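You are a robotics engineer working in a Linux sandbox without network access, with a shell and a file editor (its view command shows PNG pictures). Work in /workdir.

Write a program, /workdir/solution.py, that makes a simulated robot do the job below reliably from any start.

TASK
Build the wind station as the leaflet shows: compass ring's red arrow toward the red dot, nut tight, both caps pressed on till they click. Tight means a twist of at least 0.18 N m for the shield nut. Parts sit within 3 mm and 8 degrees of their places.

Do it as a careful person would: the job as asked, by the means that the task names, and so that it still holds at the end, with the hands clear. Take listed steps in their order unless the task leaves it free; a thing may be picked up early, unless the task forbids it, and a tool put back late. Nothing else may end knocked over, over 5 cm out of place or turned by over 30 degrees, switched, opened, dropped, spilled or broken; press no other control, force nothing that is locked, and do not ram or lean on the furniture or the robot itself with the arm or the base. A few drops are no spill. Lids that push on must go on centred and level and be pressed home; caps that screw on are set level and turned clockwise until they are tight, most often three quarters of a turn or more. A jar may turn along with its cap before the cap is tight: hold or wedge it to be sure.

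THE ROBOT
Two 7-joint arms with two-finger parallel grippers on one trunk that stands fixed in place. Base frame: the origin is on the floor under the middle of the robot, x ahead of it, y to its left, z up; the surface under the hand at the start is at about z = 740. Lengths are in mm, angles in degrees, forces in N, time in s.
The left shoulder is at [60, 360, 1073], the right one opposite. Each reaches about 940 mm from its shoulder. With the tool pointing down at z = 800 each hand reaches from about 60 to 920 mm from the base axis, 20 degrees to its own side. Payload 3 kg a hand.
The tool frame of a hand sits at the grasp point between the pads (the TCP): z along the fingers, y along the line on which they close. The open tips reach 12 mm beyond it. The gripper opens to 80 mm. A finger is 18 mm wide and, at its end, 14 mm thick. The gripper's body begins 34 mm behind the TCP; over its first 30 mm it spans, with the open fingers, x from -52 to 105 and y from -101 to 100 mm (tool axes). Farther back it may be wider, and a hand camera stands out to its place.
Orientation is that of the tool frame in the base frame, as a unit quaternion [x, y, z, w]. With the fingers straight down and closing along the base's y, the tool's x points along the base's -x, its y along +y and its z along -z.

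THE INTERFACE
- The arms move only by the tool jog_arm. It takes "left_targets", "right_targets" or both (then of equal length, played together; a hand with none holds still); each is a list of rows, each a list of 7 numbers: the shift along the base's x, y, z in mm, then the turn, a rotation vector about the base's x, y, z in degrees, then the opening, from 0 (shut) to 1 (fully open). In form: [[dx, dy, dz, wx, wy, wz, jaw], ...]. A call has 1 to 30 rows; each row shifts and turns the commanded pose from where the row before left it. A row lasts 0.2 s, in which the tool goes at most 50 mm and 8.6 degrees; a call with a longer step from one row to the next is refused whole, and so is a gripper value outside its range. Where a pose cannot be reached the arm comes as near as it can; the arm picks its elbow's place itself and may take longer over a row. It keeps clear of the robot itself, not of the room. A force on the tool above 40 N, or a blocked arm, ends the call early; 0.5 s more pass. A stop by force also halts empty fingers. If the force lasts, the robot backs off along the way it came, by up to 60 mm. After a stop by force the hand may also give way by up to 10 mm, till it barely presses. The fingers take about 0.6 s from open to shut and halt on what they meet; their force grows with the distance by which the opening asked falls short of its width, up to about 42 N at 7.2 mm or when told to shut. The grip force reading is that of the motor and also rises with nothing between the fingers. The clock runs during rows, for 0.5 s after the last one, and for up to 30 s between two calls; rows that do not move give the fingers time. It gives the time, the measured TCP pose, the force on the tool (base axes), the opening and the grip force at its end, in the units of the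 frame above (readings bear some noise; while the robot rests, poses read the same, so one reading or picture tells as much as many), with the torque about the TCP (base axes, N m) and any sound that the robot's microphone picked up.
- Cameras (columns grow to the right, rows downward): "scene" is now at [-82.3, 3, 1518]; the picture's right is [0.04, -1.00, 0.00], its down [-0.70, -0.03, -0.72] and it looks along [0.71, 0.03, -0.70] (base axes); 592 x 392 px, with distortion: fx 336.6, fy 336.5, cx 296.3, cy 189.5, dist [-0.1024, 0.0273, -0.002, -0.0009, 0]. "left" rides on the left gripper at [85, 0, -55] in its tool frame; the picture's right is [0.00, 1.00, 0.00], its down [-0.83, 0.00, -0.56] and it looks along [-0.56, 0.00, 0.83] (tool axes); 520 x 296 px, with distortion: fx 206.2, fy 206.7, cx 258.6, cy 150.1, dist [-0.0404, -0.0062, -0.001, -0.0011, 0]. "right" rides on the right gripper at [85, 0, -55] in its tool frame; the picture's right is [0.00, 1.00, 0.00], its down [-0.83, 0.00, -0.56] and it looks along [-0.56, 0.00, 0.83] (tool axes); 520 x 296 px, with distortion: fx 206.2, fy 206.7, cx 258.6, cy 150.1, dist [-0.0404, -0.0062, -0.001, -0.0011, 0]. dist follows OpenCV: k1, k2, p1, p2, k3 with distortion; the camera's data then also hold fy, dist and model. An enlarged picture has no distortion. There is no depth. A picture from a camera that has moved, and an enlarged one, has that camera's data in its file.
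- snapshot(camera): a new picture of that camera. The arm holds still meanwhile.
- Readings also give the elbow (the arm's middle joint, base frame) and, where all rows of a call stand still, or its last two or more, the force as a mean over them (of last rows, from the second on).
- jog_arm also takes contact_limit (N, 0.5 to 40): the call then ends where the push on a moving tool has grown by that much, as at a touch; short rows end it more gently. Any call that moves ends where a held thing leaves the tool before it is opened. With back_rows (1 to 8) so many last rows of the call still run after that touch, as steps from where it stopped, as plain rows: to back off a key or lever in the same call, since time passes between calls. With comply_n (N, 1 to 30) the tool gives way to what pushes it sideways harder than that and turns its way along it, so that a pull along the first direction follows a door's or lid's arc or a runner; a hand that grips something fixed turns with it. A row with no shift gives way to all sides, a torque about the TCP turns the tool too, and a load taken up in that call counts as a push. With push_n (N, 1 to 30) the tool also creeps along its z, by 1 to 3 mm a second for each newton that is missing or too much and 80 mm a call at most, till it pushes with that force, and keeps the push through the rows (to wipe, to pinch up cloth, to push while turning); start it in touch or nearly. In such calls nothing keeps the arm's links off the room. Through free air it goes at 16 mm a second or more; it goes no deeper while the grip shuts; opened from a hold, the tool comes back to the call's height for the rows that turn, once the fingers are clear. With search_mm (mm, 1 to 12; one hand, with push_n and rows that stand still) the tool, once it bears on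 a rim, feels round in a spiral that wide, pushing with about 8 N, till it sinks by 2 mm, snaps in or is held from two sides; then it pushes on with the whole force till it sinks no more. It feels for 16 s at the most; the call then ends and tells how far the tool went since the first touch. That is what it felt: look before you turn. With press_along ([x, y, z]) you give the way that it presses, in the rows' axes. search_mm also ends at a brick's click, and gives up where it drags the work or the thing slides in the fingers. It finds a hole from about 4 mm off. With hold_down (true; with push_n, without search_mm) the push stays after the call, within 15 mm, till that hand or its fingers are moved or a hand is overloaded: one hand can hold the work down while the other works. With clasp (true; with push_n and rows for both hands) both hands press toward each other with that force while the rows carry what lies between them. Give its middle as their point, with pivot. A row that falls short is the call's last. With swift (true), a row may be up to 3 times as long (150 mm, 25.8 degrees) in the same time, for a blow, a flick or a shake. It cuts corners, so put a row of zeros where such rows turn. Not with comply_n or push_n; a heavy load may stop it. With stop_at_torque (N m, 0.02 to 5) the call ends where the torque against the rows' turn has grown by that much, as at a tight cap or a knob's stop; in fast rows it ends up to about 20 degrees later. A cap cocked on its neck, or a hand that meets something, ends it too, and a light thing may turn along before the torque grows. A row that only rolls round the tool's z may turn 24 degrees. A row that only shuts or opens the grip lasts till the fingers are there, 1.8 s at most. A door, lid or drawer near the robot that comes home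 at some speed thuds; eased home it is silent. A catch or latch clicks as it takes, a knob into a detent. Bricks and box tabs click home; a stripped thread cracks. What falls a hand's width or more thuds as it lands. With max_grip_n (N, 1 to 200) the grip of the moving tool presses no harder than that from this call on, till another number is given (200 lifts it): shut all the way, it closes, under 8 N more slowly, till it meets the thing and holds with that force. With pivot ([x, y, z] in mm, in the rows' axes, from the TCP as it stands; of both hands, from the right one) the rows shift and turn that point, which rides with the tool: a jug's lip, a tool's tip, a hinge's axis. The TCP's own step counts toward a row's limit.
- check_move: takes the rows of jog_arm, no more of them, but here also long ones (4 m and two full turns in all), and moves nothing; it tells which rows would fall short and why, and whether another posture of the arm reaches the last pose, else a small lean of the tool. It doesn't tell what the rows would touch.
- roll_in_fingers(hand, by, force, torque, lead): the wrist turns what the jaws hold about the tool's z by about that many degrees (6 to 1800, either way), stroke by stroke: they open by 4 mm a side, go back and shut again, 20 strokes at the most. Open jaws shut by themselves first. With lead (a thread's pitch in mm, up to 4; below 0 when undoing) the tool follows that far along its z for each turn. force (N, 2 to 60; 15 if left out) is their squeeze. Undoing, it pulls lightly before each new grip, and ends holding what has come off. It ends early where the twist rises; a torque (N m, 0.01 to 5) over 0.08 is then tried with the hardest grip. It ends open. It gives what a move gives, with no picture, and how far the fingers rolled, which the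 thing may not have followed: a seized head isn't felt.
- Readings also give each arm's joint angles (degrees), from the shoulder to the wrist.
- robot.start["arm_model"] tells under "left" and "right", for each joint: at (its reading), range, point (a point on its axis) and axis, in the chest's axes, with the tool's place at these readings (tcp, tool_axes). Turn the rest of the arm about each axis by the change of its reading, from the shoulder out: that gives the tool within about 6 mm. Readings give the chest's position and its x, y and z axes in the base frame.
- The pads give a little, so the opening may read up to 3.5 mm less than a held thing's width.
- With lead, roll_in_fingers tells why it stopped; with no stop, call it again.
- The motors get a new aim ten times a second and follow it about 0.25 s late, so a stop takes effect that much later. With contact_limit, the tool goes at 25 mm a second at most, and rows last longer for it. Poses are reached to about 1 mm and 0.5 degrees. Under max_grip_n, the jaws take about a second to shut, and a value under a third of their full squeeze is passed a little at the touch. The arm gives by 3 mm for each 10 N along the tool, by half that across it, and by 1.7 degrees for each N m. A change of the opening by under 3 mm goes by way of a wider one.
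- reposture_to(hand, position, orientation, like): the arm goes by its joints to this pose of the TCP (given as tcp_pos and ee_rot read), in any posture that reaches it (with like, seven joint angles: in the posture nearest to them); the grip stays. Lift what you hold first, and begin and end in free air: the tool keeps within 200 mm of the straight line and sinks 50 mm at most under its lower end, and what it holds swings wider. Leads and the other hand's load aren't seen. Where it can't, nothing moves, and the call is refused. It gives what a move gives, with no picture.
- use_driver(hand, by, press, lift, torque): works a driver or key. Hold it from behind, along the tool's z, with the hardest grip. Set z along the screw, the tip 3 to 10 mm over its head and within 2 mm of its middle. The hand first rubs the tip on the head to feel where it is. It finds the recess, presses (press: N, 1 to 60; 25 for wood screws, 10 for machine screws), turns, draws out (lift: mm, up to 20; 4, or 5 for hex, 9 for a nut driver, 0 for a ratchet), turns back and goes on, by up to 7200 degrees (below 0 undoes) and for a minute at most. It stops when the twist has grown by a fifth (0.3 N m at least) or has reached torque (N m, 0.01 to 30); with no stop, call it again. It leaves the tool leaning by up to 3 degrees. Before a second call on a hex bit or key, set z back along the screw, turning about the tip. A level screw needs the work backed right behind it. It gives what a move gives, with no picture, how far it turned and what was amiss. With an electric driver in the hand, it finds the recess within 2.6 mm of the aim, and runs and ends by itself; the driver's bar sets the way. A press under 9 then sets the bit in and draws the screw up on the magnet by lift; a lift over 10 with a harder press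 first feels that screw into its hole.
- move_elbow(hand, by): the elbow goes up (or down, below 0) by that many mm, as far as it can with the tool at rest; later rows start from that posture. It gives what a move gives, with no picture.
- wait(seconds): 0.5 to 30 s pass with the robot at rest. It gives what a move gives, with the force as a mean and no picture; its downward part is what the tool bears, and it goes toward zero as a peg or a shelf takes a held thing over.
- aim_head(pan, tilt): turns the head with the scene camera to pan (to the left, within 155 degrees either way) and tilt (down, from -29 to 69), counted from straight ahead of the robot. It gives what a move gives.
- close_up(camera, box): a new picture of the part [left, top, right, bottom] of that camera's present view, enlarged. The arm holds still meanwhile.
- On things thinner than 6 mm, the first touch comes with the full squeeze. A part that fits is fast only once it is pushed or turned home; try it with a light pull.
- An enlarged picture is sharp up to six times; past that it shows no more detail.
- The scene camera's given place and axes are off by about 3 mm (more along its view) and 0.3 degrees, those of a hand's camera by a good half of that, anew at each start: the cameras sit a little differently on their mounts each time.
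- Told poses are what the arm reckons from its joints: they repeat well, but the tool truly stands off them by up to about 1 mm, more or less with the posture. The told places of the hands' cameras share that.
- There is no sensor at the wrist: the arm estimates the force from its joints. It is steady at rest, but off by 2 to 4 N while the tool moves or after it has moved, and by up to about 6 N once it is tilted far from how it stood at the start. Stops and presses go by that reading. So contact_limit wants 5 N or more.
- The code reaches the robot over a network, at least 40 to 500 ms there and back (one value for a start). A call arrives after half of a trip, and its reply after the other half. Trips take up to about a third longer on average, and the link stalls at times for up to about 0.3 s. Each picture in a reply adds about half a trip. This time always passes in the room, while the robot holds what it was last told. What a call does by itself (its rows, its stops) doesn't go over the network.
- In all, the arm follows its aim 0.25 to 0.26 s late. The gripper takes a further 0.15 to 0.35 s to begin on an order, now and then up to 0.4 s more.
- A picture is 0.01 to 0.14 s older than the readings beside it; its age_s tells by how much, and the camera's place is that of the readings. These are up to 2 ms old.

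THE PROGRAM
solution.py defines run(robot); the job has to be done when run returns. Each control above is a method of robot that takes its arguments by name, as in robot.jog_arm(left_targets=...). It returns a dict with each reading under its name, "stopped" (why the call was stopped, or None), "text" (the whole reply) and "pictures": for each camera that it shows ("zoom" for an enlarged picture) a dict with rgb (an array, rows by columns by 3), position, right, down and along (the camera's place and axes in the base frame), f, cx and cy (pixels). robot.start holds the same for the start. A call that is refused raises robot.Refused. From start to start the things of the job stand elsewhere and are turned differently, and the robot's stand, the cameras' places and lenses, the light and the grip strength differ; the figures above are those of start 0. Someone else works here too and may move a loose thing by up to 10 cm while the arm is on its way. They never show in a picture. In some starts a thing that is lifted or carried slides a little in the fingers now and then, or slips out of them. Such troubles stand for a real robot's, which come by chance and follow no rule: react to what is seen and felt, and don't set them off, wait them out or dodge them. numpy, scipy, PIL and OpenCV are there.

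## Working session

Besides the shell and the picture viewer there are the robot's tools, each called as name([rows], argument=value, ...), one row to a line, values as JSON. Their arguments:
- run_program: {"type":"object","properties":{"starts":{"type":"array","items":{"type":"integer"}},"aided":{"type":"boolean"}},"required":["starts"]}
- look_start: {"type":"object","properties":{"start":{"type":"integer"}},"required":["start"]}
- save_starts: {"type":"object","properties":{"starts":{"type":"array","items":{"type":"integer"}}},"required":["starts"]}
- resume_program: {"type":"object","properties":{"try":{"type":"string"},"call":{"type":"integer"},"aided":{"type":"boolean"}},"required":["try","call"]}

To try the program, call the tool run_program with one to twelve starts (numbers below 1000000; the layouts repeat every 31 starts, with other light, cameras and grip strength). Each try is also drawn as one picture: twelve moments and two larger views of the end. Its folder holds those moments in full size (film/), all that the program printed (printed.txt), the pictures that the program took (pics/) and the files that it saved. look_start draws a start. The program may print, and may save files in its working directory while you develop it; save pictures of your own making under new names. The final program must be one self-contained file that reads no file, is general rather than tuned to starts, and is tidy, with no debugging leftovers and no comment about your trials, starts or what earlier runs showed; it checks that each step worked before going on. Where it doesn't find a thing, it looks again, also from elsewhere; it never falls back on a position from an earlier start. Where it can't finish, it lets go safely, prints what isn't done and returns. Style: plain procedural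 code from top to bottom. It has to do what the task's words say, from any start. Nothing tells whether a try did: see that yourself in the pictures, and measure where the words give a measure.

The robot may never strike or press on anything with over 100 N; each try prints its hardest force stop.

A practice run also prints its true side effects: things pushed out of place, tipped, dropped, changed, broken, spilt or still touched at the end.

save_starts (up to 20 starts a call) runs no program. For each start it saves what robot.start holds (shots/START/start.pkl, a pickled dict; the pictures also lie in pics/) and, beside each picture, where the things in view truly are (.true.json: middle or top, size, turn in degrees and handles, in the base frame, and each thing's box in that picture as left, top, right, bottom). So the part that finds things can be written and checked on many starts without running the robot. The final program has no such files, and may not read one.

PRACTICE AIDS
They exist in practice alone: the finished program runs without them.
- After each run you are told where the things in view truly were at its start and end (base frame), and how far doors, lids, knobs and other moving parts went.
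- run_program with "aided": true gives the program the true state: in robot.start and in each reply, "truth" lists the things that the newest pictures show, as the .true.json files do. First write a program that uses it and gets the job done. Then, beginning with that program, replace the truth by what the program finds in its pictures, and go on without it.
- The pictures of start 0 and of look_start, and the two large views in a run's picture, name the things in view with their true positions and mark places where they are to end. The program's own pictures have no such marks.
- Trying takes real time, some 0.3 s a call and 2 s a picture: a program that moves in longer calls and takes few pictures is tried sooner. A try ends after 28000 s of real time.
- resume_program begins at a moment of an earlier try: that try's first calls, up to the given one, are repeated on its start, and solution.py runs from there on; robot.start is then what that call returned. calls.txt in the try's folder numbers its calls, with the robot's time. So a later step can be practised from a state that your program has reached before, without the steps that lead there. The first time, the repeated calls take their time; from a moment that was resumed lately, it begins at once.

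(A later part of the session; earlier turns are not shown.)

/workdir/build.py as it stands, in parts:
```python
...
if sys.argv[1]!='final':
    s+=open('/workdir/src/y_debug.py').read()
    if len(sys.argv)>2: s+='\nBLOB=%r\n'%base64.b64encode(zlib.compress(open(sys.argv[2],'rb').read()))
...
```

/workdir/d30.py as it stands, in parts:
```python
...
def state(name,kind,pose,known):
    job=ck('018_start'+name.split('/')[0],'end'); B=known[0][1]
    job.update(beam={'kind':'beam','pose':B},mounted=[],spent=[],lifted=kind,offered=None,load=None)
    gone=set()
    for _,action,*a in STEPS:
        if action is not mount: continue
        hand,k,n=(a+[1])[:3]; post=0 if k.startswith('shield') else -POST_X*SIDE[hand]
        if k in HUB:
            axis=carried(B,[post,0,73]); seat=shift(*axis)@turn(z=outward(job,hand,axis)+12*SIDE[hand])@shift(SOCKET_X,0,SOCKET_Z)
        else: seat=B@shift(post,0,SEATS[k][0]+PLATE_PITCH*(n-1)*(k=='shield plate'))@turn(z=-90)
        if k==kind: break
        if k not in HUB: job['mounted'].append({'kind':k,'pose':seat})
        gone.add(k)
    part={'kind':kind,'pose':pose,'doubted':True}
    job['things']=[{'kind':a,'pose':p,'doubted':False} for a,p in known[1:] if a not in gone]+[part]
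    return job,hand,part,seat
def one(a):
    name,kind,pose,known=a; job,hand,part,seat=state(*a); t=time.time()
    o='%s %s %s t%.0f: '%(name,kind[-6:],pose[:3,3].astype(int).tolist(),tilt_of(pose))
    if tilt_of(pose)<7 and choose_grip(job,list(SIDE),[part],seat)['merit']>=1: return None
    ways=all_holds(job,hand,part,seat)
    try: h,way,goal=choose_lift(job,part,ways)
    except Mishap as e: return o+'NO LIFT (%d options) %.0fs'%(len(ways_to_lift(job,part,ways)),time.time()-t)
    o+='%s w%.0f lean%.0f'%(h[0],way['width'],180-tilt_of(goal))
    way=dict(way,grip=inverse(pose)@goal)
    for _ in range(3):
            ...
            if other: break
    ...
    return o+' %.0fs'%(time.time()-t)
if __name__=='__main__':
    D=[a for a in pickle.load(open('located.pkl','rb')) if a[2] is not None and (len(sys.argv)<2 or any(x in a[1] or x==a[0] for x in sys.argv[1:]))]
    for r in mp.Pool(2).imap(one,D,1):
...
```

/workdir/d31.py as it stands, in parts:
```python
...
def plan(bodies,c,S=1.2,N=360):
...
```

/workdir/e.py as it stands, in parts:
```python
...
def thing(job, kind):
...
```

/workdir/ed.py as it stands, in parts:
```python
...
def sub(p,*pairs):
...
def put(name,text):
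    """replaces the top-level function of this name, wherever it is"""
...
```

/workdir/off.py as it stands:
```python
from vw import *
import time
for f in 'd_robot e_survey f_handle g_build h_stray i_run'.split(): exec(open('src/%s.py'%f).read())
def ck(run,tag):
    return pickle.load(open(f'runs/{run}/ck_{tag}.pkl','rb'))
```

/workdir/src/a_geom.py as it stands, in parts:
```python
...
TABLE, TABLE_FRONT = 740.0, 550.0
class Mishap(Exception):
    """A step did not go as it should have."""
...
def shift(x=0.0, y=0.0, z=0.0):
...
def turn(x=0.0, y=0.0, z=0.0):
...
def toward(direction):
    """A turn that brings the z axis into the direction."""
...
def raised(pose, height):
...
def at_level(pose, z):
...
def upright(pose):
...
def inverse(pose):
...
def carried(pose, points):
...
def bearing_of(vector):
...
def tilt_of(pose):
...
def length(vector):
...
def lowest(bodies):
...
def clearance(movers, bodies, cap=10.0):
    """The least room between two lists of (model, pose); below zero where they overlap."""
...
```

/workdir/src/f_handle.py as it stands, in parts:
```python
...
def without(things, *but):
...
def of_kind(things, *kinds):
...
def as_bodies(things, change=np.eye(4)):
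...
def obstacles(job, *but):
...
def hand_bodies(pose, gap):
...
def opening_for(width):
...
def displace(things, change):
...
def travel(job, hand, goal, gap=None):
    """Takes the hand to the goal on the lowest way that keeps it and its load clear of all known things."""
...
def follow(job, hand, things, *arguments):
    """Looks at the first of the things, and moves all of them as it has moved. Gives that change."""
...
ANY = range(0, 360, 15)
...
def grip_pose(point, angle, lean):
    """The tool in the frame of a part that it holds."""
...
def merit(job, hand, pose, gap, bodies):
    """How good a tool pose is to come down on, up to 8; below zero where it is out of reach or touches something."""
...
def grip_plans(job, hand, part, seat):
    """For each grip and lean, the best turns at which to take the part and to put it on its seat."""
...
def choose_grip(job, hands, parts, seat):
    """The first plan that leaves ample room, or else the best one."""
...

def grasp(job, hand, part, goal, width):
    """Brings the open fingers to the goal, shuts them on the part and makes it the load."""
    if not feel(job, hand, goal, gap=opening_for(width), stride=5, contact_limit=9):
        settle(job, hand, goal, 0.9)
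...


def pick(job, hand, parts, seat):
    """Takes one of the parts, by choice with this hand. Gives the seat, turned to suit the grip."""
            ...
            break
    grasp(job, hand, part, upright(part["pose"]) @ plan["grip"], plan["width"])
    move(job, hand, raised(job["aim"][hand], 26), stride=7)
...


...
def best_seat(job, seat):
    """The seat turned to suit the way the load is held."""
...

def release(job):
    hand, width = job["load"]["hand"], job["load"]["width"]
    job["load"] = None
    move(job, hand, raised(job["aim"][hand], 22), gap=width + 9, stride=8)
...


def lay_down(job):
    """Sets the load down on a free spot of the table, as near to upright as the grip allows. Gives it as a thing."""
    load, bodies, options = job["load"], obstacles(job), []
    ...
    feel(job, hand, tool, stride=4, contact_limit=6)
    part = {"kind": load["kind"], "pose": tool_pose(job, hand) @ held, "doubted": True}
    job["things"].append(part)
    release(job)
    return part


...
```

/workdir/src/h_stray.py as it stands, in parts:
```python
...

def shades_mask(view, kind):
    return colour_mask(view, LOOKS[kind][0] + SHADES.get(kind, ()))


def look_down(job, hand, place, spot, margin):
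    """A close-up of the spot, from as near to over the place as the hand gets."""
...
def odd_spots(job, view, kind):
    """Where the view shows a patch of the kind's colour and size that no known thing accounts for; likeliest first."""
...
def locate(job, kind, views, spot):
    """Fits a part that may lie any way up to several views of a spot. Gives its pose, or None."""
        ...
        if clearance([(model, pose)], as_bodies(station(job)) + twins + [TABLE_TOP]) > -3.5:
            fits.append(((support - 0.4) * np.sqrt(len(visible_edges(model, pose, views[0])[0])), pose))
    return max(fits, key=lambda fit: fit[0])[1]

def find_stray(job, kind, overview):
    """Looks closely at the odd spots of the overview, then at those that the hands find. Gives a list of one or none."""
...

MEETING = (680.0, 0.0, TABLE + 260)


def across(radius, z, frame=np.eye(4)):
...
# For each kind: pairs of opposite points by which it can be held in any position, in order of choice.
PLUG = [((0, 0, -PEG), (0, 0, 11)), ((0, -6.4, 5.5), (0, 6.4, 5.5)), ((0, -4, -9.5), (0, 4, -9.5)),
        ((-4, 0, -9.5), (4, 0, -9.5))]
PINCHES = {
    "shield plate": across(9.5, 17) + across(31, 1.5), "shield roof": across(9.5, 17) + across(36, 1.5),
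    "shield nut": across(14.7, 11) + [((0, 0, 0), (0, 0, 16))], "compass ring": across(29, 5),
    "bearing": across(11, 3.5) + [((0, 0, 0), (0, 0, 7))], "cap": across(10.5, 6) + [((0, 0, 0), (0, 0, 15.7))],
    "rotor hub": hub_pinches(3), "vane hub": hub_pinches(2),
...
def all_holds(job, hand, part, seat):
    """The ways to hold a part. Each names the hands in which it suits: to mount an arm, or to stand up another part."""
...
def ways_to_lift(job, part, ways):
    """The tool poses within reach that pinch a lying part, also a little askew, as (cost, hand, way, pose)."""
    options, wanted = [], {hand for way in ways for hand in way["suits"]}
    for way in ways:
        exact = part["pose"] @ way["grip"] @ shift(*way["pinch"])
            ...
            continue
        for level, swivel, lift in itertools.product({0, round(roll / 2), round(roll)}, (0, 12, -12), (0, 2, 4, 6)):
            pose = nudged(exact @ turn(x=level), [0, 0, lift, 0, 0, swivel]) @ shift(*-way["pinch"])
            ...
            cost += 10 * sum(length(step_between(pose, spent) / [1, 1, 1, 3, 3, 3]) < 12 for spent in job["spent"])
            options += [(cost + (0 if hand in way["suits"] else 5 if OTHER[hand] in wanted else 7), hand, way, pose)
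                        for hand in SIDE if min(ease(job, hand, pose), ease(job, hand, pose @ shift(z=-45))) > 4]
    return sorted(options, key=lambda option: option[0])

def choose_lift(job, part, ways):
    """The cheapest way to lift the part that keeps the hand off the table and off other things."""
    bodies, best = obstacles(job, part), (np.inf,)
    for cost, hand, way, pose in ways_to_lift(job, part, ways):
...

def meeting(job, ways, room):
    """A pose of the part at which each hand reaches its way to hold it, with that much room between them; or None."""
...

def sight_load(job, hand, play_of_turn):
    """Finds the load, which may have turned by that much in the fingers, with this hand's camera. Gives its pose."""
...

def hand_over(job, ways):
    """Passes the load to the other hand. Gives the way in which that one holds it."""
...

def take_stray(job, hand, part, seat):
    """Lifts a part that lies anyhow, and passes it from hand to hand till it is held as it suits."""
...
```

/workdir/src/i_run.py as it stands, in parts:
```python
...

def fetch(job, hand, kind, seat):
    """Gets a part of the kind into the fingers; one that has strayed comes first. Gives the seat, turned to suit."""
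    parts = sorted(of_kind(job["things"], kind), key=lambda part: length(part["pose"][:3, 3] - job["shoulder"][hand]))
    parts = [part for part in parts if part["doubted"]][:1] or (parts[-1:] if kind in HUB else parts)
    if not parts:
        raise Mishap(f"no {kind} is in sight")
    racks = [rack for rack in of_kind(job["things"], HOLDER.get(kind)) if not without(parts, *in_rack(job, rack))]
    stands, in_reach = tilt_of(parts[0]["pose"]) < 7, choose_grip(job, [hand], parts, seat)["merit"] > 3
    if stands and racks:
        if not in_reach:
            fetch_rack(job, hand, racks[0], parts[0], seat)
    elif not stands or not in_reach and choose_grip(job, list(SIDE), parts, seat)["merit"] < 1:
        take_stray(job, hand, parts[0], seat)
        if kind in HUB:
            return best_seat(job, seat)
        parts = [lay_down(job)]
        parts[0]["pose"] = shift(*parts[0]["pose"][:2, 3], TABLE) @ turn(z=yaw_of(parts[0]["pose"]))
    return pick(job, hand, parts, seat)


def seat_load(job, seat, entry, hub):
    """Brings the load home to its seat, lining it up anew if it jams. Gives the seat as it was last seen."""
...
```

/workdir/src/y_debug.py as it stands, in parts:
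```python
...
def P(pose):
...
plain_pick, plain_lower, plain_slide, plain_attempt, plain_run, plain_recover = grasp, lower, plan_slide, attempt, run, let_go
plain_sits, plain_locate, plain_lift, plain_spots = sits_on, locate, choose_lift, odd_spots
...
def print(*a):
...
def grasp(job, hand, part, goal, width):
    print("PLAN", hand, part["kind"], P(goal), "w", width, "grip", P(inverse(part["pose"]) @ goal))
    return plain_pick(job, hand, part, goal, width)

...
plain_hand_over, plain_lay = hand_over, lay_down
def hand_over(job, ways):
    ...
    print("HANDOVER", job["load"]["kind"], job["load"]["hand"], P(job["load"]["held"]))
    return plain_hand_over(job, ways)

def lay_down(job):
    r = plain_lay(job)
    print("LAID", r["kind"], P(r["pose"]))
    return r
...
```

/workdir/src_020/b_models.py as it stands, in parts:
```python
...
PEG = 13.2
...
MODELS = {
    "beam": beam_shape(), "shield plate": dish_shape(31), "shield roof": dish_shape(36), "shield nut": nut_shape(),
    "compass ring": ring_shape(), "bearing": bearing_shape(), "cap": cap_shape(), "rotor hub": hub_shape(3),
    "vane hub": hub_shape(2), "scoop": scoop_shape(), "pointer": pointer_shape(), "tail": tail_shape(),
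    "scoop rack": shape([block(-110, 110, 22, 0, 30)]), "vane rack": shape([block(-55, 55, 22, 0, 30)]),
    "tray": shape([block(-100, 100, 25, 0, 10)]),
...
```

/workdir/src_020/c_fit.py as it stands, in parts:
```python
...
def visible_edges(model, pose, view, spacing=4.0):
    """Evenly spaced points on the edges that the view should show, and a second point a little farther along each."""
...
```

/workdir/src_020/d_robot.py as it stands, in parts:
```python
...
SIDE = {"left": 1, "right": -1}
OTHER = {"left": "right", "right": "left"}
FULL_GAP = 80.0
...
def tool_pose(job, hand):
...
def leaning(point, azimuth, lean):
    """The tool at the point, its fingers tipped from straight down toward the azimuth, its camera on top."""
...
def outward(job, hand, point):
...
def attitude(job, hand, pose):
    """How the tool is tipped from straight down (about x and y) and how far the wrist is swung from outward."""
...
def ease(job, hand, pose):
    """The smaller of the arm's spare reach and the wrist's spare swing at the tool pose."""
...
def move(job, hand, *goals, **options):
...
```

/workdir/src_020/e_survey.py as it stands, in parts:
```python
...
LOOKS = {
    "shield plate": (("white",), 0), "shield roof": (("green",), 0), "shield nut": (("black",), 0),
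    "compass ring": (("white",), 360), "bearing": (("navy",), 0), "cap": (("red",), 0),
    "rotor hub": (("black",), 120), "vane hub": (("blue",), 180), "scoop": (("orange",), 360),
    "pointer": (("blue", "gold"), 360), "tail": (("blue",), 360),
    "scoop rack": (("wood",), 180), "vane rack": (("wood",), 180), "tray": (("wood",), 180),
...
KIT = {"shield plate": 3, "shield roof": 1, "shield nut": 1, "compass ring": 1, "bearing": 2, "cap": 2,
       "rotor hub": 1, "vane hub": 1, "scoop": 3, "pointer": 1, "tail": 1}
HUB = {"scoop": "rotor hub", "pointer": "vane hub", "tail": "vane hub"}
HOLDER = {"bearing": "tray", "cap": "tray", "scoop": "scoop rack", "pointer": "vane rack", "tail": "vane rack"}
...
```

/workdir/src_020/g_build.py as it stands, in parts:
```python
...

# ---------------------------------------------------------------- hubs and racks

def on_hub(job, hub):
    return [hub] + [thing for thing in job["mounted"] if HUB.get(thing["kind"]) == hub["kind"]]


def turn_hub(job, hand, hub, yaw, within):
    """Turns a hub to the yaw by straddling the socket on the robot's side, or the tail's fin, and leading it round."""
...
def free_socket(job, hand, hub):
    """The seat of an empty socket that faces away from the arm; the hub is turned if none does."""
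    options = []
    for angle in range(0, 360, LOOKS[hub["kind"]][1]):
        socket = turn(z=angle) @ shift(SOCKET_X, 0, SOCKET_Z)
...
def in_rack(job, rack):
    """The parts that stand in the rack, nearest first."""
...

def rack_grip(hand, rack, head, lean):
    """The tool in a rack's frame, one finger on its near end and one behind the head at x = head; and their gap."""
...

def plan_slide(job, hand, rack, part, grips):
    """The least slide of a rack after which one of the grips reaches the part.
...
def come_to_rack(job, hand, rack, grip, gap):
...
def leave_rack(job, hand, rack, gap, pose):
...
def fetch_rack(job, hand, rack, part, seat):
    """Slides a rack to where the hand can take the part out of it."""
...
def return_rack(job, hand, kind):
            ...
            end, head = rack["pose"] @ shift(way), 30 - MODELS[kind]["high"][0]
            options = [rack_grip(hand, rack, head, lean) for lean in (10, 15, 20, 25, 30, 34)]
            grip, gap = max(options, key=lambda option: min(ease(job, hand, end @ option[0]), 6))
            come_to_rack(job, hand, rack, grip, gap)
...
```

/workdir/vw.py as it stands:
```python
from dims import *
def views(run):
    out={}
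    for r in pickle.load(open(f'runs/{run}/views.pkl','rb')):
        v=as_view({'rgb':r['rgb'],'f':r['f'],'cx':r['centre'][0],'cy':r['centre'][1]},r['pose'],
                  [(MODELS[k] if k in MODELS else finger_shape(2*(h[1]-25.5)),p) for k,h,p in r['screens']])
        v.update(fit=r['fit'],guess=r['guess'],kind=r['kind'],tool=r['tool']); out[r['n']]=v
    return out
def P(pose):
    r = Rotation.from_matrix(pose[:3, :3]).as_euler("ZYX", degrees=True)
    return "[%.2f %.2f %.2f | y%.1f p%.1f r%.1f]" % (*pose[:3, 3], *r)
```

```bash
cd /workdir && python3 - <<'EOF'
from ed import *
put('find_stray','''
def examine(job, kind, spot):
    """Looks at a spot from three sides. Adds the part to the known things, and tells whether it lies there."""
    hand = "left" if spot[1] > 0 else "right"
    places = carried(shift(*spot) @ turn(z=outward(job, hand, spot)), [[-110, 0, 0], [-30, 110, 0], [-30, -110, 0]])
    pose = locate(job, kind, [look_down(job, hand, place, spot, MODELS[kind]["radius"] + 28) for place in places], spot)
    if pose is not None:
        job["things"].append({"kind": kind, "pose": pose, "doubted": True})
    return pose is not None


def find_stray(job, kind, overview):
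    """Examines the odd spots of the overview, then those that the hands' cameras find, till a part turns up."""
    for hand, x, y in [(None, 0, 0)] + LOOKOUTS:
        view = look_down(job, hand, [x - 40, y], np.array([x, y, TABLE]), 300) if hand else overview
        if any(examine(job, kind, spot) for spot in odd_spots(job, view, kind)):
            return
''')
sub('h_stray.py','''

def shades_mask''','''LOOKOUTS = [("right", 860, -170), ("left", 860, 130), ("right", 660, -300), ("left", 660, 300)]


def shades_mask''',
'''PLUG = [((0, 0, -PEG), (0, 0, 11)), ((0, -6.4, 5.5), (0, 6.4, 5.5)), ((0, -4, -9.5), (0, 4, -9.5)),
        ((-4, 0, -9.5), (4, 0, -9.5))]''','''PLUG = [((-4, 0, -12), (4, 0, -12)), ((0, 0, -PEG), (0, 0, 11)), ((0, -6.4, 5.5), (0, 6.4, 5.5)),
        ((0, -4, -12), (0, 4, -12))]''',
'''            options += [(cost + (0 if hand in way["suits"] else 5 if OTHER[hand] in wanted else 7), hand, way, pose)
                        for hand in SIDE if min(ease(job, hand, pose), ease(job, hand, pose @ shift(z=-45))) > 4]''',
'''            options += [(cost + 4 * (hand not in way["suits"]), hand, way, pose) for hand in SIDE
                        if min(ease(job, hand, pose), ease(job, hand, pose @ shift(z=-45))) > 4]''',
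'''    options, wanted = [], {hand for way in ways for hand in way["suits"]}
''','''    options = []
''',
'''MEETING = (680.0, 0.0, TABLE + 260)
''','''MEETING = (680.0, 0.0, TABLE + 260)
NARROW = 9.0
''')
put('choose_lift','''
def swept(pose, gap):
    """The room that a hand needs to come up to the pose along its fingers."""
    return [body for back in (0, 20, 45) for body in hand_bodies(pose @ shift(z=-back), gap)]


def meeting(job, grips):
    """A pose of the part at which both hands reach their grips on it; or None."""
    between, middle = (grips["right"] - grips["left"])[:3, 2], (grips["right"] + grips["left"])[:3, 3] / 2
    poses = [shift(*MEETING) @ turn(y=angle) @ turn(x=-90) @ inverse(toward(between)) @ shift(*-middle)
             for angle in ANY]
    comfort = [min(min(120 - abs(attitude(job, hand, pose @ grip)[2] - 190),
                       40 + 150 * (pose @ grip)[:3, 2] @ [0.5, 0, -0.87]) for hand, grip in grips.items())
               for pose in poses]
    return poses[np.argmax(comfort)] if max(comfort) > 0 else None


def plan_pass(job, hand, grip, width, ways):
    """A way that suits the other hand, with its fingers across those of this one, and the part's pose for that."""
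    giving, best = hand_bodies(grip, width) + swept(grip, width + NARROW), (1.0, None, None)
    for way in ways:
        relative = inverse(grip) @ way["grip"]
        if OTHER[hand] in way["suits"] and relative[2, 2] < 0.1 and abs(relative[1, 1]) < 0.3 and best[0] < 5:
            taking = hand_bodies(way["grip"], way["width"]) + swept(way["grip"], opening_for(way["width"]))
            room, pose = clearance(taking, giving, 5), meeting(job, {hand: grip, OTHER[hand]: way["grip"]})
            if room > best[0] and pose is not None:
                best = room, way, pose
    return best[1:]


def choose_lift(job, part, ways, bodies):
    """The cheapest way to lift the part that keeps the hand off the table and the bodies: (hand, way, pose) or None."""
    least, best, passes = np.inf, None, {}
    for cost, hand, way, pose in ways_to_lift(job, part, ways):
        moving = swept(pose, way["width"] + NARROW)
        room = clearance(moving, bodies, 4) if cost < least and lowest(moving) > TABLE else 0
        if room > 0.5:
            if hand not in way["suits"] and (hand, id(way)) not in passes:
                passes[hand, id(way)] = plan_pass(job, hand, way["grip"], way["width"], ways)[0]
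            cost += 4 - room + 7 * (passes.get((hand, id(way)), way) is None)
            if cost < least:
                least, best = cost, (hand, way, pose)
    return best
''')
s=open('src/h_stray.py').read()
a=s.rindex('def meeting(job, ways, room)'); b=s.index('def sight_load(')
open('src/h_stray.py','w').write(s[:a]+s[b:])
put('hand_over','''
def hand_over(job, way, pose):
    """Holds the load out at the pose, and takes it in that way with the other hand."""
    load = job["load"]
    giver, taker = load["hand"], OTHER[load["hand"]]
    move(job, giver, at_level(job["aim"][giver], MEETING[2]))
    travel(job, giver, pose @ inverse(load["held"]))
    near = pose @ way["grip"] @ shift(z=-65)
    move(job, taker, shift(y=90 * SIDE[taker]) @ near, near, gap=FULL_GAP)
    pose = sight_load(job, taker, 6)
    move(job, taker, pose @ way["grip"] @ shift(z=-45))
    grasp(job, taker, dict(load, pose=pose), pose @ way["grip"], way["width"], opening_for(way["width"]))
    back = job["aim"][giver] @ shift(z=-65)
    move(job, giver, back, shift(y=90 * SIDE[giver]) @ back, gap=load["width"] + NARROW, stride=15)
    travel(job, taker, leaning([620, 300 * SIDE[taker], MEETING[2]], 40 * SIDE[taker], 15))
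    job["load"]["held"] = inverse(tool_pose(job, taker)) @ sight_load(job, taker, 12)
''')
put('take_stray','''
def make_room(job, hand, rack, part, ways):
    """Slides a rack out of the room that a hand needs at a fallen part."""
    lift = choose_lift(job, part, ways, obstacles(job, rack, *in_rack(job, rack)))
    if lift:
        needed, group = swept(lift[2], opening_for(lift[1]["width"])), [rack] + in_rack(job, rack)
        slide_rack(job, hand, rack, lambda change: clearance(as_bodies(group, change), needed) > 8)


def take_stray(job, hand, part, seat):
    """Lifts a part that lies anyhow, and passes it on if that helps. Tells whether it is then held as it suits."""
    ways = all_holds(job, hand, part, seat)
    lift = choose_lift(job, part, ways, obstacles(job))
    for rack in of_kind(job["things"], "scoop rack", "vane rack"):
        if not lift and clearance(as_bodies([rack]), as_bodies([part]), 80) < 80:
            make_room(job, "left" if rack["kind"] == "scoop rack" else "right", rack, part, ways)
            lift = choose_lift(job, part, ways, obstacles(job))
    if not lift:
        raise Mishap(f"the {part['kind']} lies where no hand can grip it")
    hand, way, goal = lift
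    travel(job, hand, goal @ shift(z=-45), way["width"] + NARROW)
    goal = follow(job, hand, [part], 4, (2, 2, 0.3, 0, 0, 0)) @ goal
    job["spent"].append(goal)
    grasp(job, hand, part, goal, way["width"], way["width"] + NARROW)
    move(job, hand, raised(job["aim"][hand], 10), raised(goal, 10) @ shift(z=-45), stride=6, contact_limit=12)
    held = job["load"]["held"] = inverse(tool_pose(job, hand)) @ sight_load(job, hand, 24)
    if hand not in way["suits"]:
        way, pose = plan_pass(job, hand, inverse(held), way["width"], ways)
        if way:
            hand_over(job, way, pose)
    return bool(way)
''')
sub('f_handle.py','def grasp(job, hand, part, goal, width):','def grasp(job, hand, part, goal, width, gap):',
'gap=opening_for(width), stride=5, contact_limit=9','gap=gap, stride=5, contact_limit=9',
'''grasp(job, hand, part, upright(part["pose"]) @ plan["grip"], plan["width"])''','''grasp(job, hand, part, upright(part["pose"]) @ plan["grip"], plan["width"], opening_for(plan["width"]))''',
'''    part = {"kind": load["kind"], "pose": tool_pose(job, hand) @ held, "doubted": True}
    job["things"].append(part)
    release(job)
    return part
''','''    release(job)
    return carried(tool @ held, model["middle"])
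''','Gives it as a thing.','Gives that spot.')
put('fetch','''
def fetch(job, hand, kind, seat):
    """Gets a part of the kind into the fingers; one that has strayed comes first. Gives the seat, turned to suit."""
    for _ in range(4):
        parts = of_kind(job["things"], kind)
        parts.sort(key=lambda part: length(part["pose"][:3, 3] - job["shoulder"][hand]))
        parts = [part for part in parts if part["doubted"]][:1] or (parts[-1:] if kind in HUB else parts)
        if not parts:
            raise Mishap(f"no {kind} is in sight")
        if tilt_of(parts[0]["pose"]) < 7:
            for rack in of_kind(job["things"], HOLDER.get(kind)):
                if not without(parts, *in_rack(job, rack)) and choose_grip(job, [hand], parts, seat)["merit"] < 3:
                    fetch_rack(job, hand, rack, parts[0], seat)
            if choose_grip(job, [hand, OTHER[hand]], parts, seat)["merit"] > 1:
                return pick(job, hand, parts, seat)
        if take_stray(job, hand, parts[0], seat) and kind in HUB:
            return best_seat(job, seat)
        if not examine(job, kind, lay_down(job)):
            break
    raise Mishap(f"the {kind} does not lie as it was set down")
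''')
sub('y_debug.py','def grasp(job, hand, part, goal, width):','def grasp(job, hand, part, goal, width, gap):','plain_pick(job, hand, part, goal, width)','plain_pick(job, hand, part, goal, width, gap)',
'''def choose_lift(job, part, ways):
    hand, way, pose = plain_lift(job, part, ways)
''','''def choose_lift(job, part, *a):
    r = plain_lift(job, part, *a)
    if not r:
        return print("LIFT none")
    hand, way, pose = r
''','def hand_over(job, ways):','def hand_over(job, *a):','plain_hand_over(job, ways)','plain_hand_over(job, *a)','print("LAID", r["kind"], P(r["pose"]))','print("LAID", r.round())')
EOF
grep -a "^DRAG" runs/017*/printed.txt runs/020*/printed.txt | cut -c6-200 | sed 's/printed.txt:DRAG//; s/ 740.00//g; s/ p0.0 r0.0//g'
```

```text
017_start10/ [780.59 305.27 | y9.8] [780.59 305.27 | y9.8] [751.03 300.18 | y9.8] 10 44
017_start10/ [852.34 -297.98 | y0.5] [852.34 -297.98 | y0.5] [807.34 -298.36 | y0.5] 10 34
017_start2/ [933.16 -351.70 | y-2.9] [933.16 -351.70 | y-2.9] [813.32 -345.58 | y-2.9] 15 35
017_start31/ [780.68 299.63 | y12.0] [780.68 299.63 | y12.0] [751.34 293.37 | y12.0] 10 44
017_start31/ [939.69 -263.52 | y-15.9] [936.40 -275.06 | y-9.9] [788.63 -249.30 | y-9.9] 20 37
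017_start34/ [834.31 289.96 | y3.2] [834.31 289.96 | y3.2] [759.42 285.82 | y3.2] 10 43
017_start34/ [875.61 -256.67 | y-10.7] [873.39 -268.46 | y-10.7] [799.68 -254.59 | y-10.7] 10 33
017_start35/ [782.93 256.23 | y-9.9] [782.93 256.23 | y-9.9] [753.37 261.38 | y-9.9] 10 44
017_start35/ [893.01 -361.43 | y11.2] [893.01 -361.43 | y11.2] [819.44 -376.00 | y11.2] 10 34
017_start6/ [881.11 -259.83 | y9.8] [881.11 -259.83 | y9.8] [807.20 -272.59 | y9.8] 10 34
017_start7/ [868.32 311.92 | y27.2] [868.32 311.92 | y27.2] [734.95 243.26 | y27.2] 10 45
017_start7/ [864.43 -286.01 | y-2.5] [864.43 -286.01 | y-2.5] [804.49 -283.37 | y-2.5] 10 34
017_start8/ [844.04 296.46 | y12.6] [844.04 296.46 | y12.6] [741.55 273.64 | y12.6] 10 44
017_start9/ [863.56 -269.86 | y31.5] [863.56 -269.86 | y31.5] [837.98 -285.53 | y31.5] 10 33
020_start63/ [882.53 -318.03 | y30.6] [882.53 -318.03 | y30.6] [856.70 -333.28 | y30.6] 10 34
020_start65/ [831.31 293.18 | y3.1] [831.31 293.18 | y3.1] [756.42 289.09 | y3.1] 10 44
020_start65/ [877.86 -258.87 | y-10.7] [877.86 -258.87 | y-10.7] [730.48 -230.92 | y-10.7] 10 34
020_start65/ [731.37 -232.12 | y-10.8] [731.56 -231.13 | y-10.7] [687.35 -222.74 | y-10.7] 10 34
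020_start66/ [784.44 256.94 | y-10.1] [784.44 256.94 | y-10.1] [754.91 262.19 | y-10.1] 10 44
020_start66/ [888.71 -361.04 | y10.6] [888.71 -361.04 | y10.6] [829.73 -372.07 | y10.6] 10 34
020_start69/ [870.03 310.10 | y27.2] [870.03 310.10 | y27.2] [736.61 241.54 | y27.2] 10 44
020_start69/ [867.51 -287.46 | y-2.6] [867.51 -287.46 | y-2.6] [807.57 -284.74 | y-2.6] 10 34
```

```bash
cd /workdir && python3 - <<'EOF'
from ed import *
put('rack_grip','''
def end_grips(hand, rack, head):
    """Tool poses in a rack's frame, one finger on its near end and one behind the head at x = head; with their gaps."""
    end = -MODELS[rack["kind"]]["high"][0]
    for lean in (10, 15, 20, 25, 30, 34):
        span, sine, cosine = head + 6.4 - end, np.sin(np.radians(lean)), np.cos(np.radians(lean))
        drop = (span * sine + 7) / cosine
        gap = span * cosine + drop * sine
        yield leaning([end, 0, 41 - drop], 0, lean) @ shift(gap / 2, 0, -12) @ turn(z=-90 * SIDE[hand]), gap


def rack_grips(job, hand, rack):
    """The free grips by which a rack can be slid: by its end and its first part, or else by its sides."""
    parts, half, pose = in_rack(job, rack), MODELS[rack["kind"]]["high"][0], rack["pose"]
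    by_end = end_grips(hand, rack, carried(inverse(pose), parts[0]["pose"][:3, 3])[0]) if parts else []
    by_sides = [(grip_pose((x, 25), 0, lean), 45) for x in np.linspace(8 - half, half - 8, 5) for lean in (5, 20, 34)]
    return [(grip, gap) for grips, touched in ((by_end, parts), (by_sides, [])) for grip, gap in grips
            if clearance(hand_bodies(pose @ grip, gap + 12), obstacles(job, rack, *touched)) > 2]
''')
put('plan_slide','''
def plan_slide(job, hand, rack, enough):
    """The least slide of a rack that is enough, which is a test on the change of its pose.

    Gives the tool in the rack's frame, its gap, and the rack's poses aside of where it stands and at the end.
    """
    group, start, grips = [rack] + in_rack(job, rack), rack["pose"], rack_grips(job, hand, rack)
    home = job["homes"].setdefault(rack["kind"], start)
    drawn = carried(inverse(start), home[:3, 3])[0]
    limits = [(body, min(clearance(as_bodies(group), [body]) - 1.5, 6)) for body in obstacles(job, *group)]
    for aside, twist in SIDESTEPS:
        line = home @ shift(y=aside * SIDE[hand]) @ turn(z=-twist * SIDE[hand])
        usable = [(grip, gap) for grip, gap in grips
                  if gap < 66 and min(ease(job, hand, pose @ grip) for pose in (start, line @ shift(-drawn))) > 4]
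        for (grip, gap), step in itertools.product(usable[:1], (15, -15)):
            for way in np.arange(drawn, 320 if step > 0 else -30, step):
                end = line @ shift(-way)
                moving = as_bodies(group, end @ inverse(start)) + hand_bodies(end @ grip, gap + 12)
                overhang = TABLE_FRONT - carried(end, MODELS[rack["kind"]]["corners"])[:, 0].min()
                touches = any(clearance(moving, [body]) < limit for body, limit in limits)
                if touches or overhang > 20 or ease(job, hand, end @ grip) < 2:
                    break
                if enough(end @ inverse(start)):
                    return grip, gap, line @ shift(-drawn), end
    raise Mishap(f"the {rack['kind']} cannot be slid as far as needed")
''')
put('fetch_rack','''
def slide_rack(job, hand, rack, enough):
    grip, gap, beside, end = plan_slide(job, hand, rack, enough)
    come_to_rack(job, hand, rack, grip, gap)
    move(job, hand, beside @ grip, end @ grip, gap=gap - 3, stride=10)
    leave_rack(job, hand, rack, gap, end)


def fetch_rack(job, hand, rack, part, seat):
    """Slides a rack to where the hand can take the part out of it."""
    tools = [upright(part["pose"]) @ plan["grip"] for plan in grip_plans(job, hand, part, seat) if plan["at seat"] > 7]
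    bodies = obstacles(job, rack, *in_rack(job, rack))
    slide_rack(job, hand, rack, lambda change: any(merit(job, hand, change @ tool, 27, bodies) > 6.5 for tool in tools))
''')
sub('g_build.py','''            options = [rack_grip(hand, rack, head, lean) for lean in (10, 15, 20, 25, 30, 34)]
            grip, gap = max(options, key=lambda option: min(ease(job, hand, end @ option[0]), 6))''',
'''            grip, gap = max(end_grips(hand, rack, head), key=lambda option: min(ease(job, hand, end @ option[0]), 6))''',
'''hubs and racks

''','''hubs and racks

# How far a rack may be shifted outward and twisted before it is slid along its length, in order of choice.
SIDESTEPS = [(0, 0), (12, 0), (12, 6), (24, 0), (24, 6), (24, 12), (30, 18), (0, -6), (-12, -12), (-15, 0), (-30, 0)]


''')
s=open('d30.py').read()
a=s.index("    ways=all_holds"); b=s.index("if __name__")
open('d30.py','w').write(s[:a]+'''    return o+plan_it(job,hand,part,seat)+' %.0fs'%(time.time()-t)
def plan_it(job,hand,part,seat):
    import off
    ways=all_holds(job,hand,part,seat); o=['']
    lift=choose_lift(job,part,ways,obstacles(job))
    def slide(job,hand,rack,enough):
        g,gap,b,e=plan_slide(job,hand,rack,enough); o[0]+='slide gap%.0f %s '%(gap,(inverse(rack['pose'])@e)[:2,3].round().tolist()); displace([rack]+in_rack(job,rack),e@inverse(rack['pose']))
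    off.slide_rack=slide
    for rack in of_kind(job["things"], "scoop rack", "vane rack"):
        if not lift and clearance(as_bodies([rack]), as_bodies([part]), 80) < 80:
            try: make_room(job, "left" if rack["kind"] == "scoop rack" else "right", rack, part, ways)
            except Mishap as e: o[0]+='NO SLIDE '
            lift = choose_lift(job, part, ways, obstacles(job))
    o=o[0]
    if not lift: return o+'NO LIFT'
    h,way,goal=lift
    o+='%s w%.0f lean%.0f'%(h[0],way['width'],180-tilt_of(goal))
    if h not in way['suits']:
        other,pose=plan_pass(job,h,inverse(part['pose'])@goal,way['width'],ways)
        o+=' > pass lean%.0f'%(180-tilt_of(other['grip'])) if other else ' > lay down'+' (planned pass)'*bool(plan_pass(job,h,way['grip'],way['width'],ways)[0])
    return o
'''+s[b:])
EOF
sed -i "s/job.update(beam=/job.update(homes={},beam=/" d30.py; python3 build.py final && python3 lint.py; time timeout 560 python3 d30.py
```

```text
1871 lines
unused globals: ['run']
shadows pick in nearest_edges
shadows across in edge_maps
long 1213 121
long 1698 121
long 1764 123
long 1842 122
33/9 earing [727, 94, 746] t180: NO LIFT 1s
36/9 earing [773, 83, 746] t177: NO LIFT 2s
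38/7 earing [758, 109, 741] t9: l w22 lean6 3s
42/9 earing [727, 109, 748] t67: l w22 lean10 > lay down 14s
62/7 earing [753, 10, 747] t91: l w22 lean16 > lay down 5s
42/5 cap [689, 10, 755] t179: l w21 lean1 > pass lean30 2s
62/3 cap [695, 29, 749] t90: l w21 lean30 > lay down (planned pass) 4s
33/2 ointer [766, -320, 745] t91: r w24 lean1 > lay down 2s
36/2 ointer [962, -230, 751] t179: NO LIFT 4s
38/1 ointer [835, -235, 745] t90: r w8 lean15 > lay down 2s
40/2 ointer [878, -229, 754] t19: NO LIFT 5s
42/2 ointer [884, -243, 751] t180: r w8 lean30 > lay down 2s
33/3 scoop [751, 290, 777] t86: slide gap45 [30.0, -30.0] l w24 lean5 > lay down 9s
36/1 scoop [686, 252, 747] t93: r w42 lean22 > pass lean27 3s
36/3 scoop [770, 185, 746] t91: l w8 lean3 > lay down 2s
38/0 scoop [826, 207, 747] t88: l w24 lean2 > lay down 4s
40/1 scoop [748, 119, 749] t108: r w8 lean27 > pass lean21 2s
40/3 scoop [810, 128, 777] t35: NO LIFT 2s
42/1 scoop [889, 158, 747] t77: NO LIFT 4s
42/3 scoop [928, 2, 748] t90: NO LIFT 2s
62/0 scoop [815, 131, 776] t36: NO LIFT 2s
62/1 scoop [793, 169, 747] t93: l w42 lean23 > lay down 7s
36/4  plate [771, -53, 754] t30: r w19 lean1 3s
38/2  plate [770, -75, 755] t30: r w19 lean0 3s
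42/4  plate [797, -34, 765] t10: r w19 lean10 4s
38/8 d roof [762, -207, 755] t27: r w19 lean4 4s
40/8 d roof [763, -135, 753] t24: r w19 lean6 4s
42/10 d roof [773, -138, 756] t30: r w19 lean2 3s
33/0 tail [885, -190, 746] t91: NO LIFT 1s
36/0 tail [907, -177, 747] t90: NO LIFT 1s
40/0 tail [920, -291, 746] t88: slide gap34 [-105.0, 0.0] r w8 lean32 > lay down 2s
42/0 tail [840, -310, 747] t90: r w24 lean4 > lay down 1s
36/8 ne hub [669, -277, 748] t90: r w18 lean0 > pass lean30 3s
38/6 ne hub [709, -194, 748] t90: r w18 lean0 > pass lean30 3s
62/6 ne hub [753, -204, 749] t90: r w18 lean0 > pass lean30 2s
real	1m2.923s
user	1m59.865s
sys	0m0.220s
```

```bash
cd /workdir && python3 - <<'EOF'
from ed import *
sub('h_stray.py','''    "shield nut": across(14.7, 11) + [((0, 0, 0), (0, 0, 16))], "compass ring": across(29, 5),
    "bearing": across(11, 3.5) + [((0, 0, 0), (0, 0, 7))], "cap": across(10.5, 6) + [((0, 0, 0), (0, 0, 15.7))],''',
'''    "shield nut": across(14.7, 10) + [((0, 0, 0), (0, 0, 16))], "compass ring": across(29, 3),
    "bearing": across(11, 2) + [((0, 0, 0), (0, 0, 7))], "cap": across(10.5, 3) + [((0, 0, 0), (0, 0, 15.7))],''',
'''            fits.append(((support - 0.4) * np.sqrt(len(visible_edges(model, pose, views[0])[0])), pose))''',
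'''            evidence = (support - 0.4) * np.sqrt(len(visible_edges(model, pose, views[0])[0]))
            fits.append((evidence, raised(pose, max(TABLE - lowest([(model, pose)]), 0))))''')
EOF
cat > d33.py <<'EOF'
from d30 import *
def rests(kind):
    m=MODELS[kind]; H=[ConvexHull(s) for s in m['solids']]
    com=sum(h.volume*s.mean(0) for h,s in zip(H,m['solids']))/sum(h.volume for h in H)
    if kind=='scoop': com=np.array([28,-4,4.])
    rng=np.random.default_rng(0); out=[]; C=m['corners']-com
    for _ in range(150):
        u=rng.normal(size=3); u/=length(u)
        for it in range(400):
            c=C[(C@u).argmin()]; g=c-(c@u)*u; u=u+g/max(length(g),1e-6)*(0.02 if it<300 else 0.003); u/=length(u)
        per=LOOKS[kind][1]
        key=lambda v:(v[2],) if per==0 or kind=='compass ring' else (v[2],np.hypot(*v[:2])*np.cos(np.radians(bearing_of(v)*360/per)),np.hypot(*v[:2])*np.sin(np.radians(bearing_of(v)*360/per)))
        for o in out:
            if length(np.subtract(key(o[0]),key(u)))<.15: o[1]+=1; break
        else: out.append([u,1])
    R=[]
    for u,n in out:
        p=inverse(toward(u)); p=shift(*-carried(p,m['middle'])[:2],TABLE-lowest([(m,p)]))@p; R.append((p,n/150))
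    return R
L=pickle.load(open('located.pkl','rb'))
def test(a):
    kind,rest,pr=a; known=[x for x in L if x[0]=='33/0'][0][3]; o=[]; t=time.time()
    for yaw in range(10,360,72):
        job,hand,part,seat=state('33/0',kind,shift(690,0,0)@turn(z=yaw)@rest,[k for k in known if k[0] in('beam','tray')])
        o.append(plan_it(job,hand,part,seat).replace('lean','L').replace(' > ','>').replace('pass ','P').replace('lay down','DOWN'))
    return '%s t%.0f p%.2f %.0fs: '%(kind,tilt_of(rest),pr,(time.time()-t)/5)+'; '.join(o)
if __name__=='__main__':
    D=[(k,p,pr) for k in KIT if len(sys.argv)<2 or k in sys.argv[1:] for p,pr in rests(k) if tilt_of(p)>5 and pr>0.015]
    for r in mp.Pool(2).imap(test,D,1): print(r,flush=True)
EOF
time timeout 570 python3 d33.py
```

```text
shield plate t136 p0.49 2s: l w62 L1>PL15; r w62 L1>PL15; l w62 L1>PL15; l w62 L1>PL15; l w62 L1>PL15
shield plate t180 p0.06 2s: l w62 L0>PL15; l w62 L0>PL15; l w62 L0>PL15; r w62 L0>PL15; l w62 L0>PL15
shield roof t142 p0.47 2s: l w72 L7>PL15; l w72 L7>PL15; l w72 L7>PL15; l w72 L7>PL15; r w72 L7>PL15
shield roof t180 p0.06 2s: l w72 L0>PL15; l w72 L0>PL15; r w72 L0>PL15; l w72 L0>PL15; l w72 L0>PL15
shield nut t42 p0.28 2s: l w30 L12; l w30 L14; l w30 L12; l w30 L14; l w30 L15
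shield nut t180 p0.34 2s: l w29 L0>PL15; l w29 L0>PL15; l w29 L0>PL15; l w29 L0>PL15; l w29 L0>PL15
shield nut t90 p0.33 5s: r w29 L17>PL30; l w29 L31>PL15; l w29 L17>PL30; l w29 L17>PL30; r w29 L17>PL30
compass ring t180 p0.39 1s: l w58 L0>PL15; l w58 L0>PL15; l w58 L0>PL15; l w58 L0>PL15; l w58 L0>PL15
compass ring t90 p0.19 6s: l w58 L37>PL30; l w58 L31>PL15; l w58 L37>PL30; l w58 L31>PL30; r w58 L31>PL30
bearing t180 p0.35 2s: l w22 L0>PL30; l w22 L0>PL30; l w22 L0>PL30; l w22 L0>PL30; l w22 L0>PL30
bearing t90 p0.28 5s: r w22 L17>PL30; l w22 L31>PL30; l w22 L17>PL30; l w22 L17>PL30; l w22 L17>PL30
cap t90 p0.45 2s: l w21 L15>PL30; r w21 L15>PL30; l w21 L15>PL30; l w21 L15>PL30; l w21 L15>PL30
cap t180 p0.42 2s: l w21 L0>PL30; l w21 L0>PL30; l w21 L0>PL30; l w21 L0>PL30; l w21 L0>PL30
rotor hub t180 p0.31 2s: l w17 L0>PL30; l w17 L0>PL30; r w17 L15>PL30; l w17 L0>PL30; l w17 L0>PL30
rotor hub t90 p0.27 2s: l w17 L0>PL30; r w17 L0>PL30; l w17 L0>PL30; l w17 L0>PL30; l w17 L0>PL30
rotor hub t90 p0.07 1s: r w18 L0>PL30; l w18 L0>PL30; l w18 L0>PL30; l w18 L0>PL30; l w18 L0>PL30
vane hub t90 p0.55 3s: r w18 L1>PL30; l w18 L1>PL30; l w18 L1>PL15; l w18 L1>PL30; l w18 L1>PL30
vane hub t180 p0.17 1s: l w17 L0>PL30; r w17 L15>PL30; l w17 L0>PL30; l w17 L0>PL30; l w17 L0>PL30
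vane hub t90 p0.05 1s: l w17 L0>PL30; r w17 L0>PL30; l w17 L0>PL30; l w17 L0>PL30; l w17 L0>PL30
scoop t37 p0.12 1s: l w13 L19>DOWN; NO LIFT; r w13 L22>DOWN; l w13 L19>DOWN; l w13 L19>DOWN
scoop t90 p0.35 3s: l w8 L3>DOWN; l w24 L3>DOWN; r w8 L15>PL21; NO LIFT; NO LIFT
scoop t90 p0.18 3s: r w42 L4>PL21; r w42 L7>PL32; r w42 L7>PL32; r w42 L7>PL32; r w42 L7>PL32
scoop t147 p0.17 2s: r w8 L9>PL21; r w8 L19>PL21; r w8 L19>PL21; r w8 L19>PL21; r w8 L13>PL21
scoop t80 p0.16 3s: r w42 L30>PL27; r w42 L2>PL32; r w42 L2>PL32; r w42 L2>PL32; r w42 L2>PL32
pointer t22 p0.05 2s: r w13 L1; r w13 L1; r w13 L1; r w13 L1; r w13 L1
pointer t90 p0.36 2s: l w12 L1>PL32; l w12 L1>PL32; l w12 L16>PL21; l w12 L1>PL32; l w12 L1>PL32
pointer t90 p0.39 3s: l w8 L15>PL21; l w12 L1>PL32; l w55 L1>DOWN; l w12 L1>PL32; l w12 L1>PL32
pointer t179 p0.17 2s: l w8 L15>PL21; l w8 L1>PL21; l w8 L1>PL21; l w8 L1>PL21; l w8 L1>PL21
pointer t90 p0.04 2s: l w12 L0>PL32; l w12 L0>PL32; l w12 L15>PL32; l w12 L0>PL32; l w12 L0>PL32
tail t90 p0.45 1s: l w8 L4>DOWN; l w8 L15>PL21; l w8 L4>PL21; NO LIFT; NO LIFT
tail t90 p0.42 1s: l w8 L16>PL21; NO LIFT; NO LIFT; l w8 L16>PL21; r w8 L4>DOWN
tail t148 p0.11 2s: l w13 L2>DOWN; l w8 L32>PL21; l w8 L16>PL21; l w8 L16>PL21; l w8 L20>PL21
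real	3m5.046s
user	5m49.610s
sys	0m0.249s
```

```bash
cd /workdir && python3 - <<'EOF'
from ed import *
sub('h_stray.py','(0, 12, -12), (0, 2, 4, 6)):','(0, 12, -12), (0, 1.5, 3, -3)):')
EOF
sed -i "s/if k\[0\] in('beam','tray')/if k[0] in('beam',)/" d33.py; time timeout 570 python3 d33.py scoop tail pointer; cat > d34.py <<'EOF'
from off import *
for k in HUB:
  for ang in (0,180):
    for d in (-15,0,15,30):
      pair=np.array(PLUG[0]); g=[shift(*pair.mean(0)) @ toward(pair[1]-pair[0]) @ turn(x=90) @ turn(y=a) @ shift(z=-6) for a in [ang+d]][0]
      print(k,g[:3,2].round(2),[round(clearance(swept(g,8+m),[(MODELS[k],np.eye(4))]),1) for m in (5,7,9)])
EOF
python3 d34.py
```

```text
scoop t37 p0.12 1s: l w13 L19>DOWN; l w13 L22; r w13 L22>DOWN; l w13 L19>DOWN; l w13 L22
scoop t90 p0.35 4s: l w8 L3>DOWN; l w24 L3>DOWN; r w8 L15>PL21; r w8 L15>PL21; r w8 L15>PL21
scoop t90 p0.18 3s: r w42 L7>PL32; r w42 L7>PL32; r w42 L7>PL32; r w42 L7>PL32; r w42 L7>PL32
scoop t147 p0.17 2s: r w8 L9>PL21; r w8 L19>PL21; r w8 L19>PL21; r w8 L19>PL21; r w8 L13>PL21
scoop t80 p0.16 3s: r w42 L30>PL27; r w42 L2>PL32; r w42 L2>PL32; r w42 L2>PL32; r w42 L2>PL32
pointer t22 p0.05 2s: r w13 L1; r w13 L1; r w13 L1; r w13 L1; r w13 L1
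pointer t90 p0.36 3s: l w12 L1>PL32; l w12 L1>PL32; l w12 L16>PL21; l w12 L1>PL32; l w12 L1>PL32
pointer t90 p0.39 3s: l w12 L1>PL32; l w12 L1>PL32; l w8 L15>PL21; l w12 L1>PL32; l w12 L1>PL32
pointer t179 p0.17 2s: l w8 L15>PL21; l w8 L1>PL21; l w8 L1>PL21; l w8 L1>PL21; l w8 L1>PL21
pointer t90 p0.04 2s: l w12 L0>PL32; l w12 L0>PL32; l w12 L15>PL32; l w12 L0>PL32; l w12 L0>PL32
tail t90 p0.45 2s: l w8 L4>DOWN; l w8 L15>PL21; l w8 L4>PL21; l w8 L4>PL21; l w8 L4>DOWN
tail t90 p0.42 2s: l w8 L16>PL21; l w8 L15>PL21; l w8 L15>PL21; l w8 L15>PL21; r w8 L4>DOWN
tail t148 p0.11 1s: l w13 L2>DOWN; l w8 L32>PL21; l w8 L32>PL21; l w8 L32>PL21; l w8 L20>PL21
scoop [ 0.   -0.97  0.26] [np.float64(2.5), np.float64(3.1), np.float64(2.8)]
scoop [ 0. -1.  0.] [np.float64(2.5), np.float64(3.2), np.float64(3.2)]
scoop [ 0.   -0.97 -0.26] [np.float64(1.2), np.float64(1.2), np.float64(2.1)]
scoop [ 0.   -0.87 -0.5 ] [np.float64(0.1), np.float64(1.1), np.float64(2.1)]
scoop [-0.    0.97 -0.26] [np.float64(1.2), np.float64(1.2), np.float64(2.1)]
scoop [-0.  1. -0.] [np.float64(2.5), np.float64(3.2), np.float64(2.9)]
scoop [-0.    0.97  0.26] [np.float64(2.5), np.float64(3.0), np.float64(3.0)]
scoop [-0.    0.87  0.5 ] [np.float64(2.5), np.float64(3.0), np.float64(3.0)]
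pointer [ 0.   -0.97  0.26] [np.float64(2.5), np.float64(2.8), np.float64(2.8)]
pointer [ 0. -1.  0.] [np.float64(2.5), np.float64(3.0), np.float64(3.0)]
pointer [ 0.   -0.97 -0.26] [np.float64(1.2), np.float64(1.2), np.float64(2.1)]
pointer [ 0.   -0.87 -0.5 ] [np.float64(0.1), np.float64(1.1), np.float64(1.1)]
pointer [-0.    0.97 -0.26] [np.float64(1.2), np.float64(1.2), np.float64(2.1)]
pointer [-0.  1. -0.] [np.float64(2.5), np.float64(3.0), np.float64(3.0)]
pointer [-0.    0.97  0.26] [np.float64(2.5), np.float64(2.8), np.float64(2.8)]
pointer [-0.    0.87  0.5 ] [np.float64(2.5), np.float64(2.8), np.float64(2.8)]
tail [ 0.   -0.97  0.26] [np.float64(2.5), np.float64(3.1), np.float64(3.1)]
tail [ 0. -1.  0.] [np.float64(2.5), np.float64(3.2), np.float64(3.2)]
tail [ 0.   -0.97 -0.26] [np.float64(1.2), np.float64(1.2), np.float64(2.1)]
tail [ 0.   -0.87 -0.5 ] [np.float64(0.1), np.float64(1.1), np.float64(2.1)]
tail [-0.    0.97 -0.26] [np.float64(1.2), np.float64(1.2), np.float64(2.1)]
tail [-0.  1. -0.] [np.float64(2.5), np.float64(3.2), np.float64(3.2)]
tail [-0.    0.97  0.26] [np.float64(2.5), np.float64(3.0), np.float64(3.0)]
tail [-0.    0.87  0.5 ] [np.float64(2.5), np.float64(3.0), np.float64(3.0)]
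real	1m16.516s
user	2m25.706s
sys	0m0.141s
```

```bash
cd /workdir && python3 build.py e4.py runs/020_start63/ck_17.pkl
```

```text
2119 lines
```

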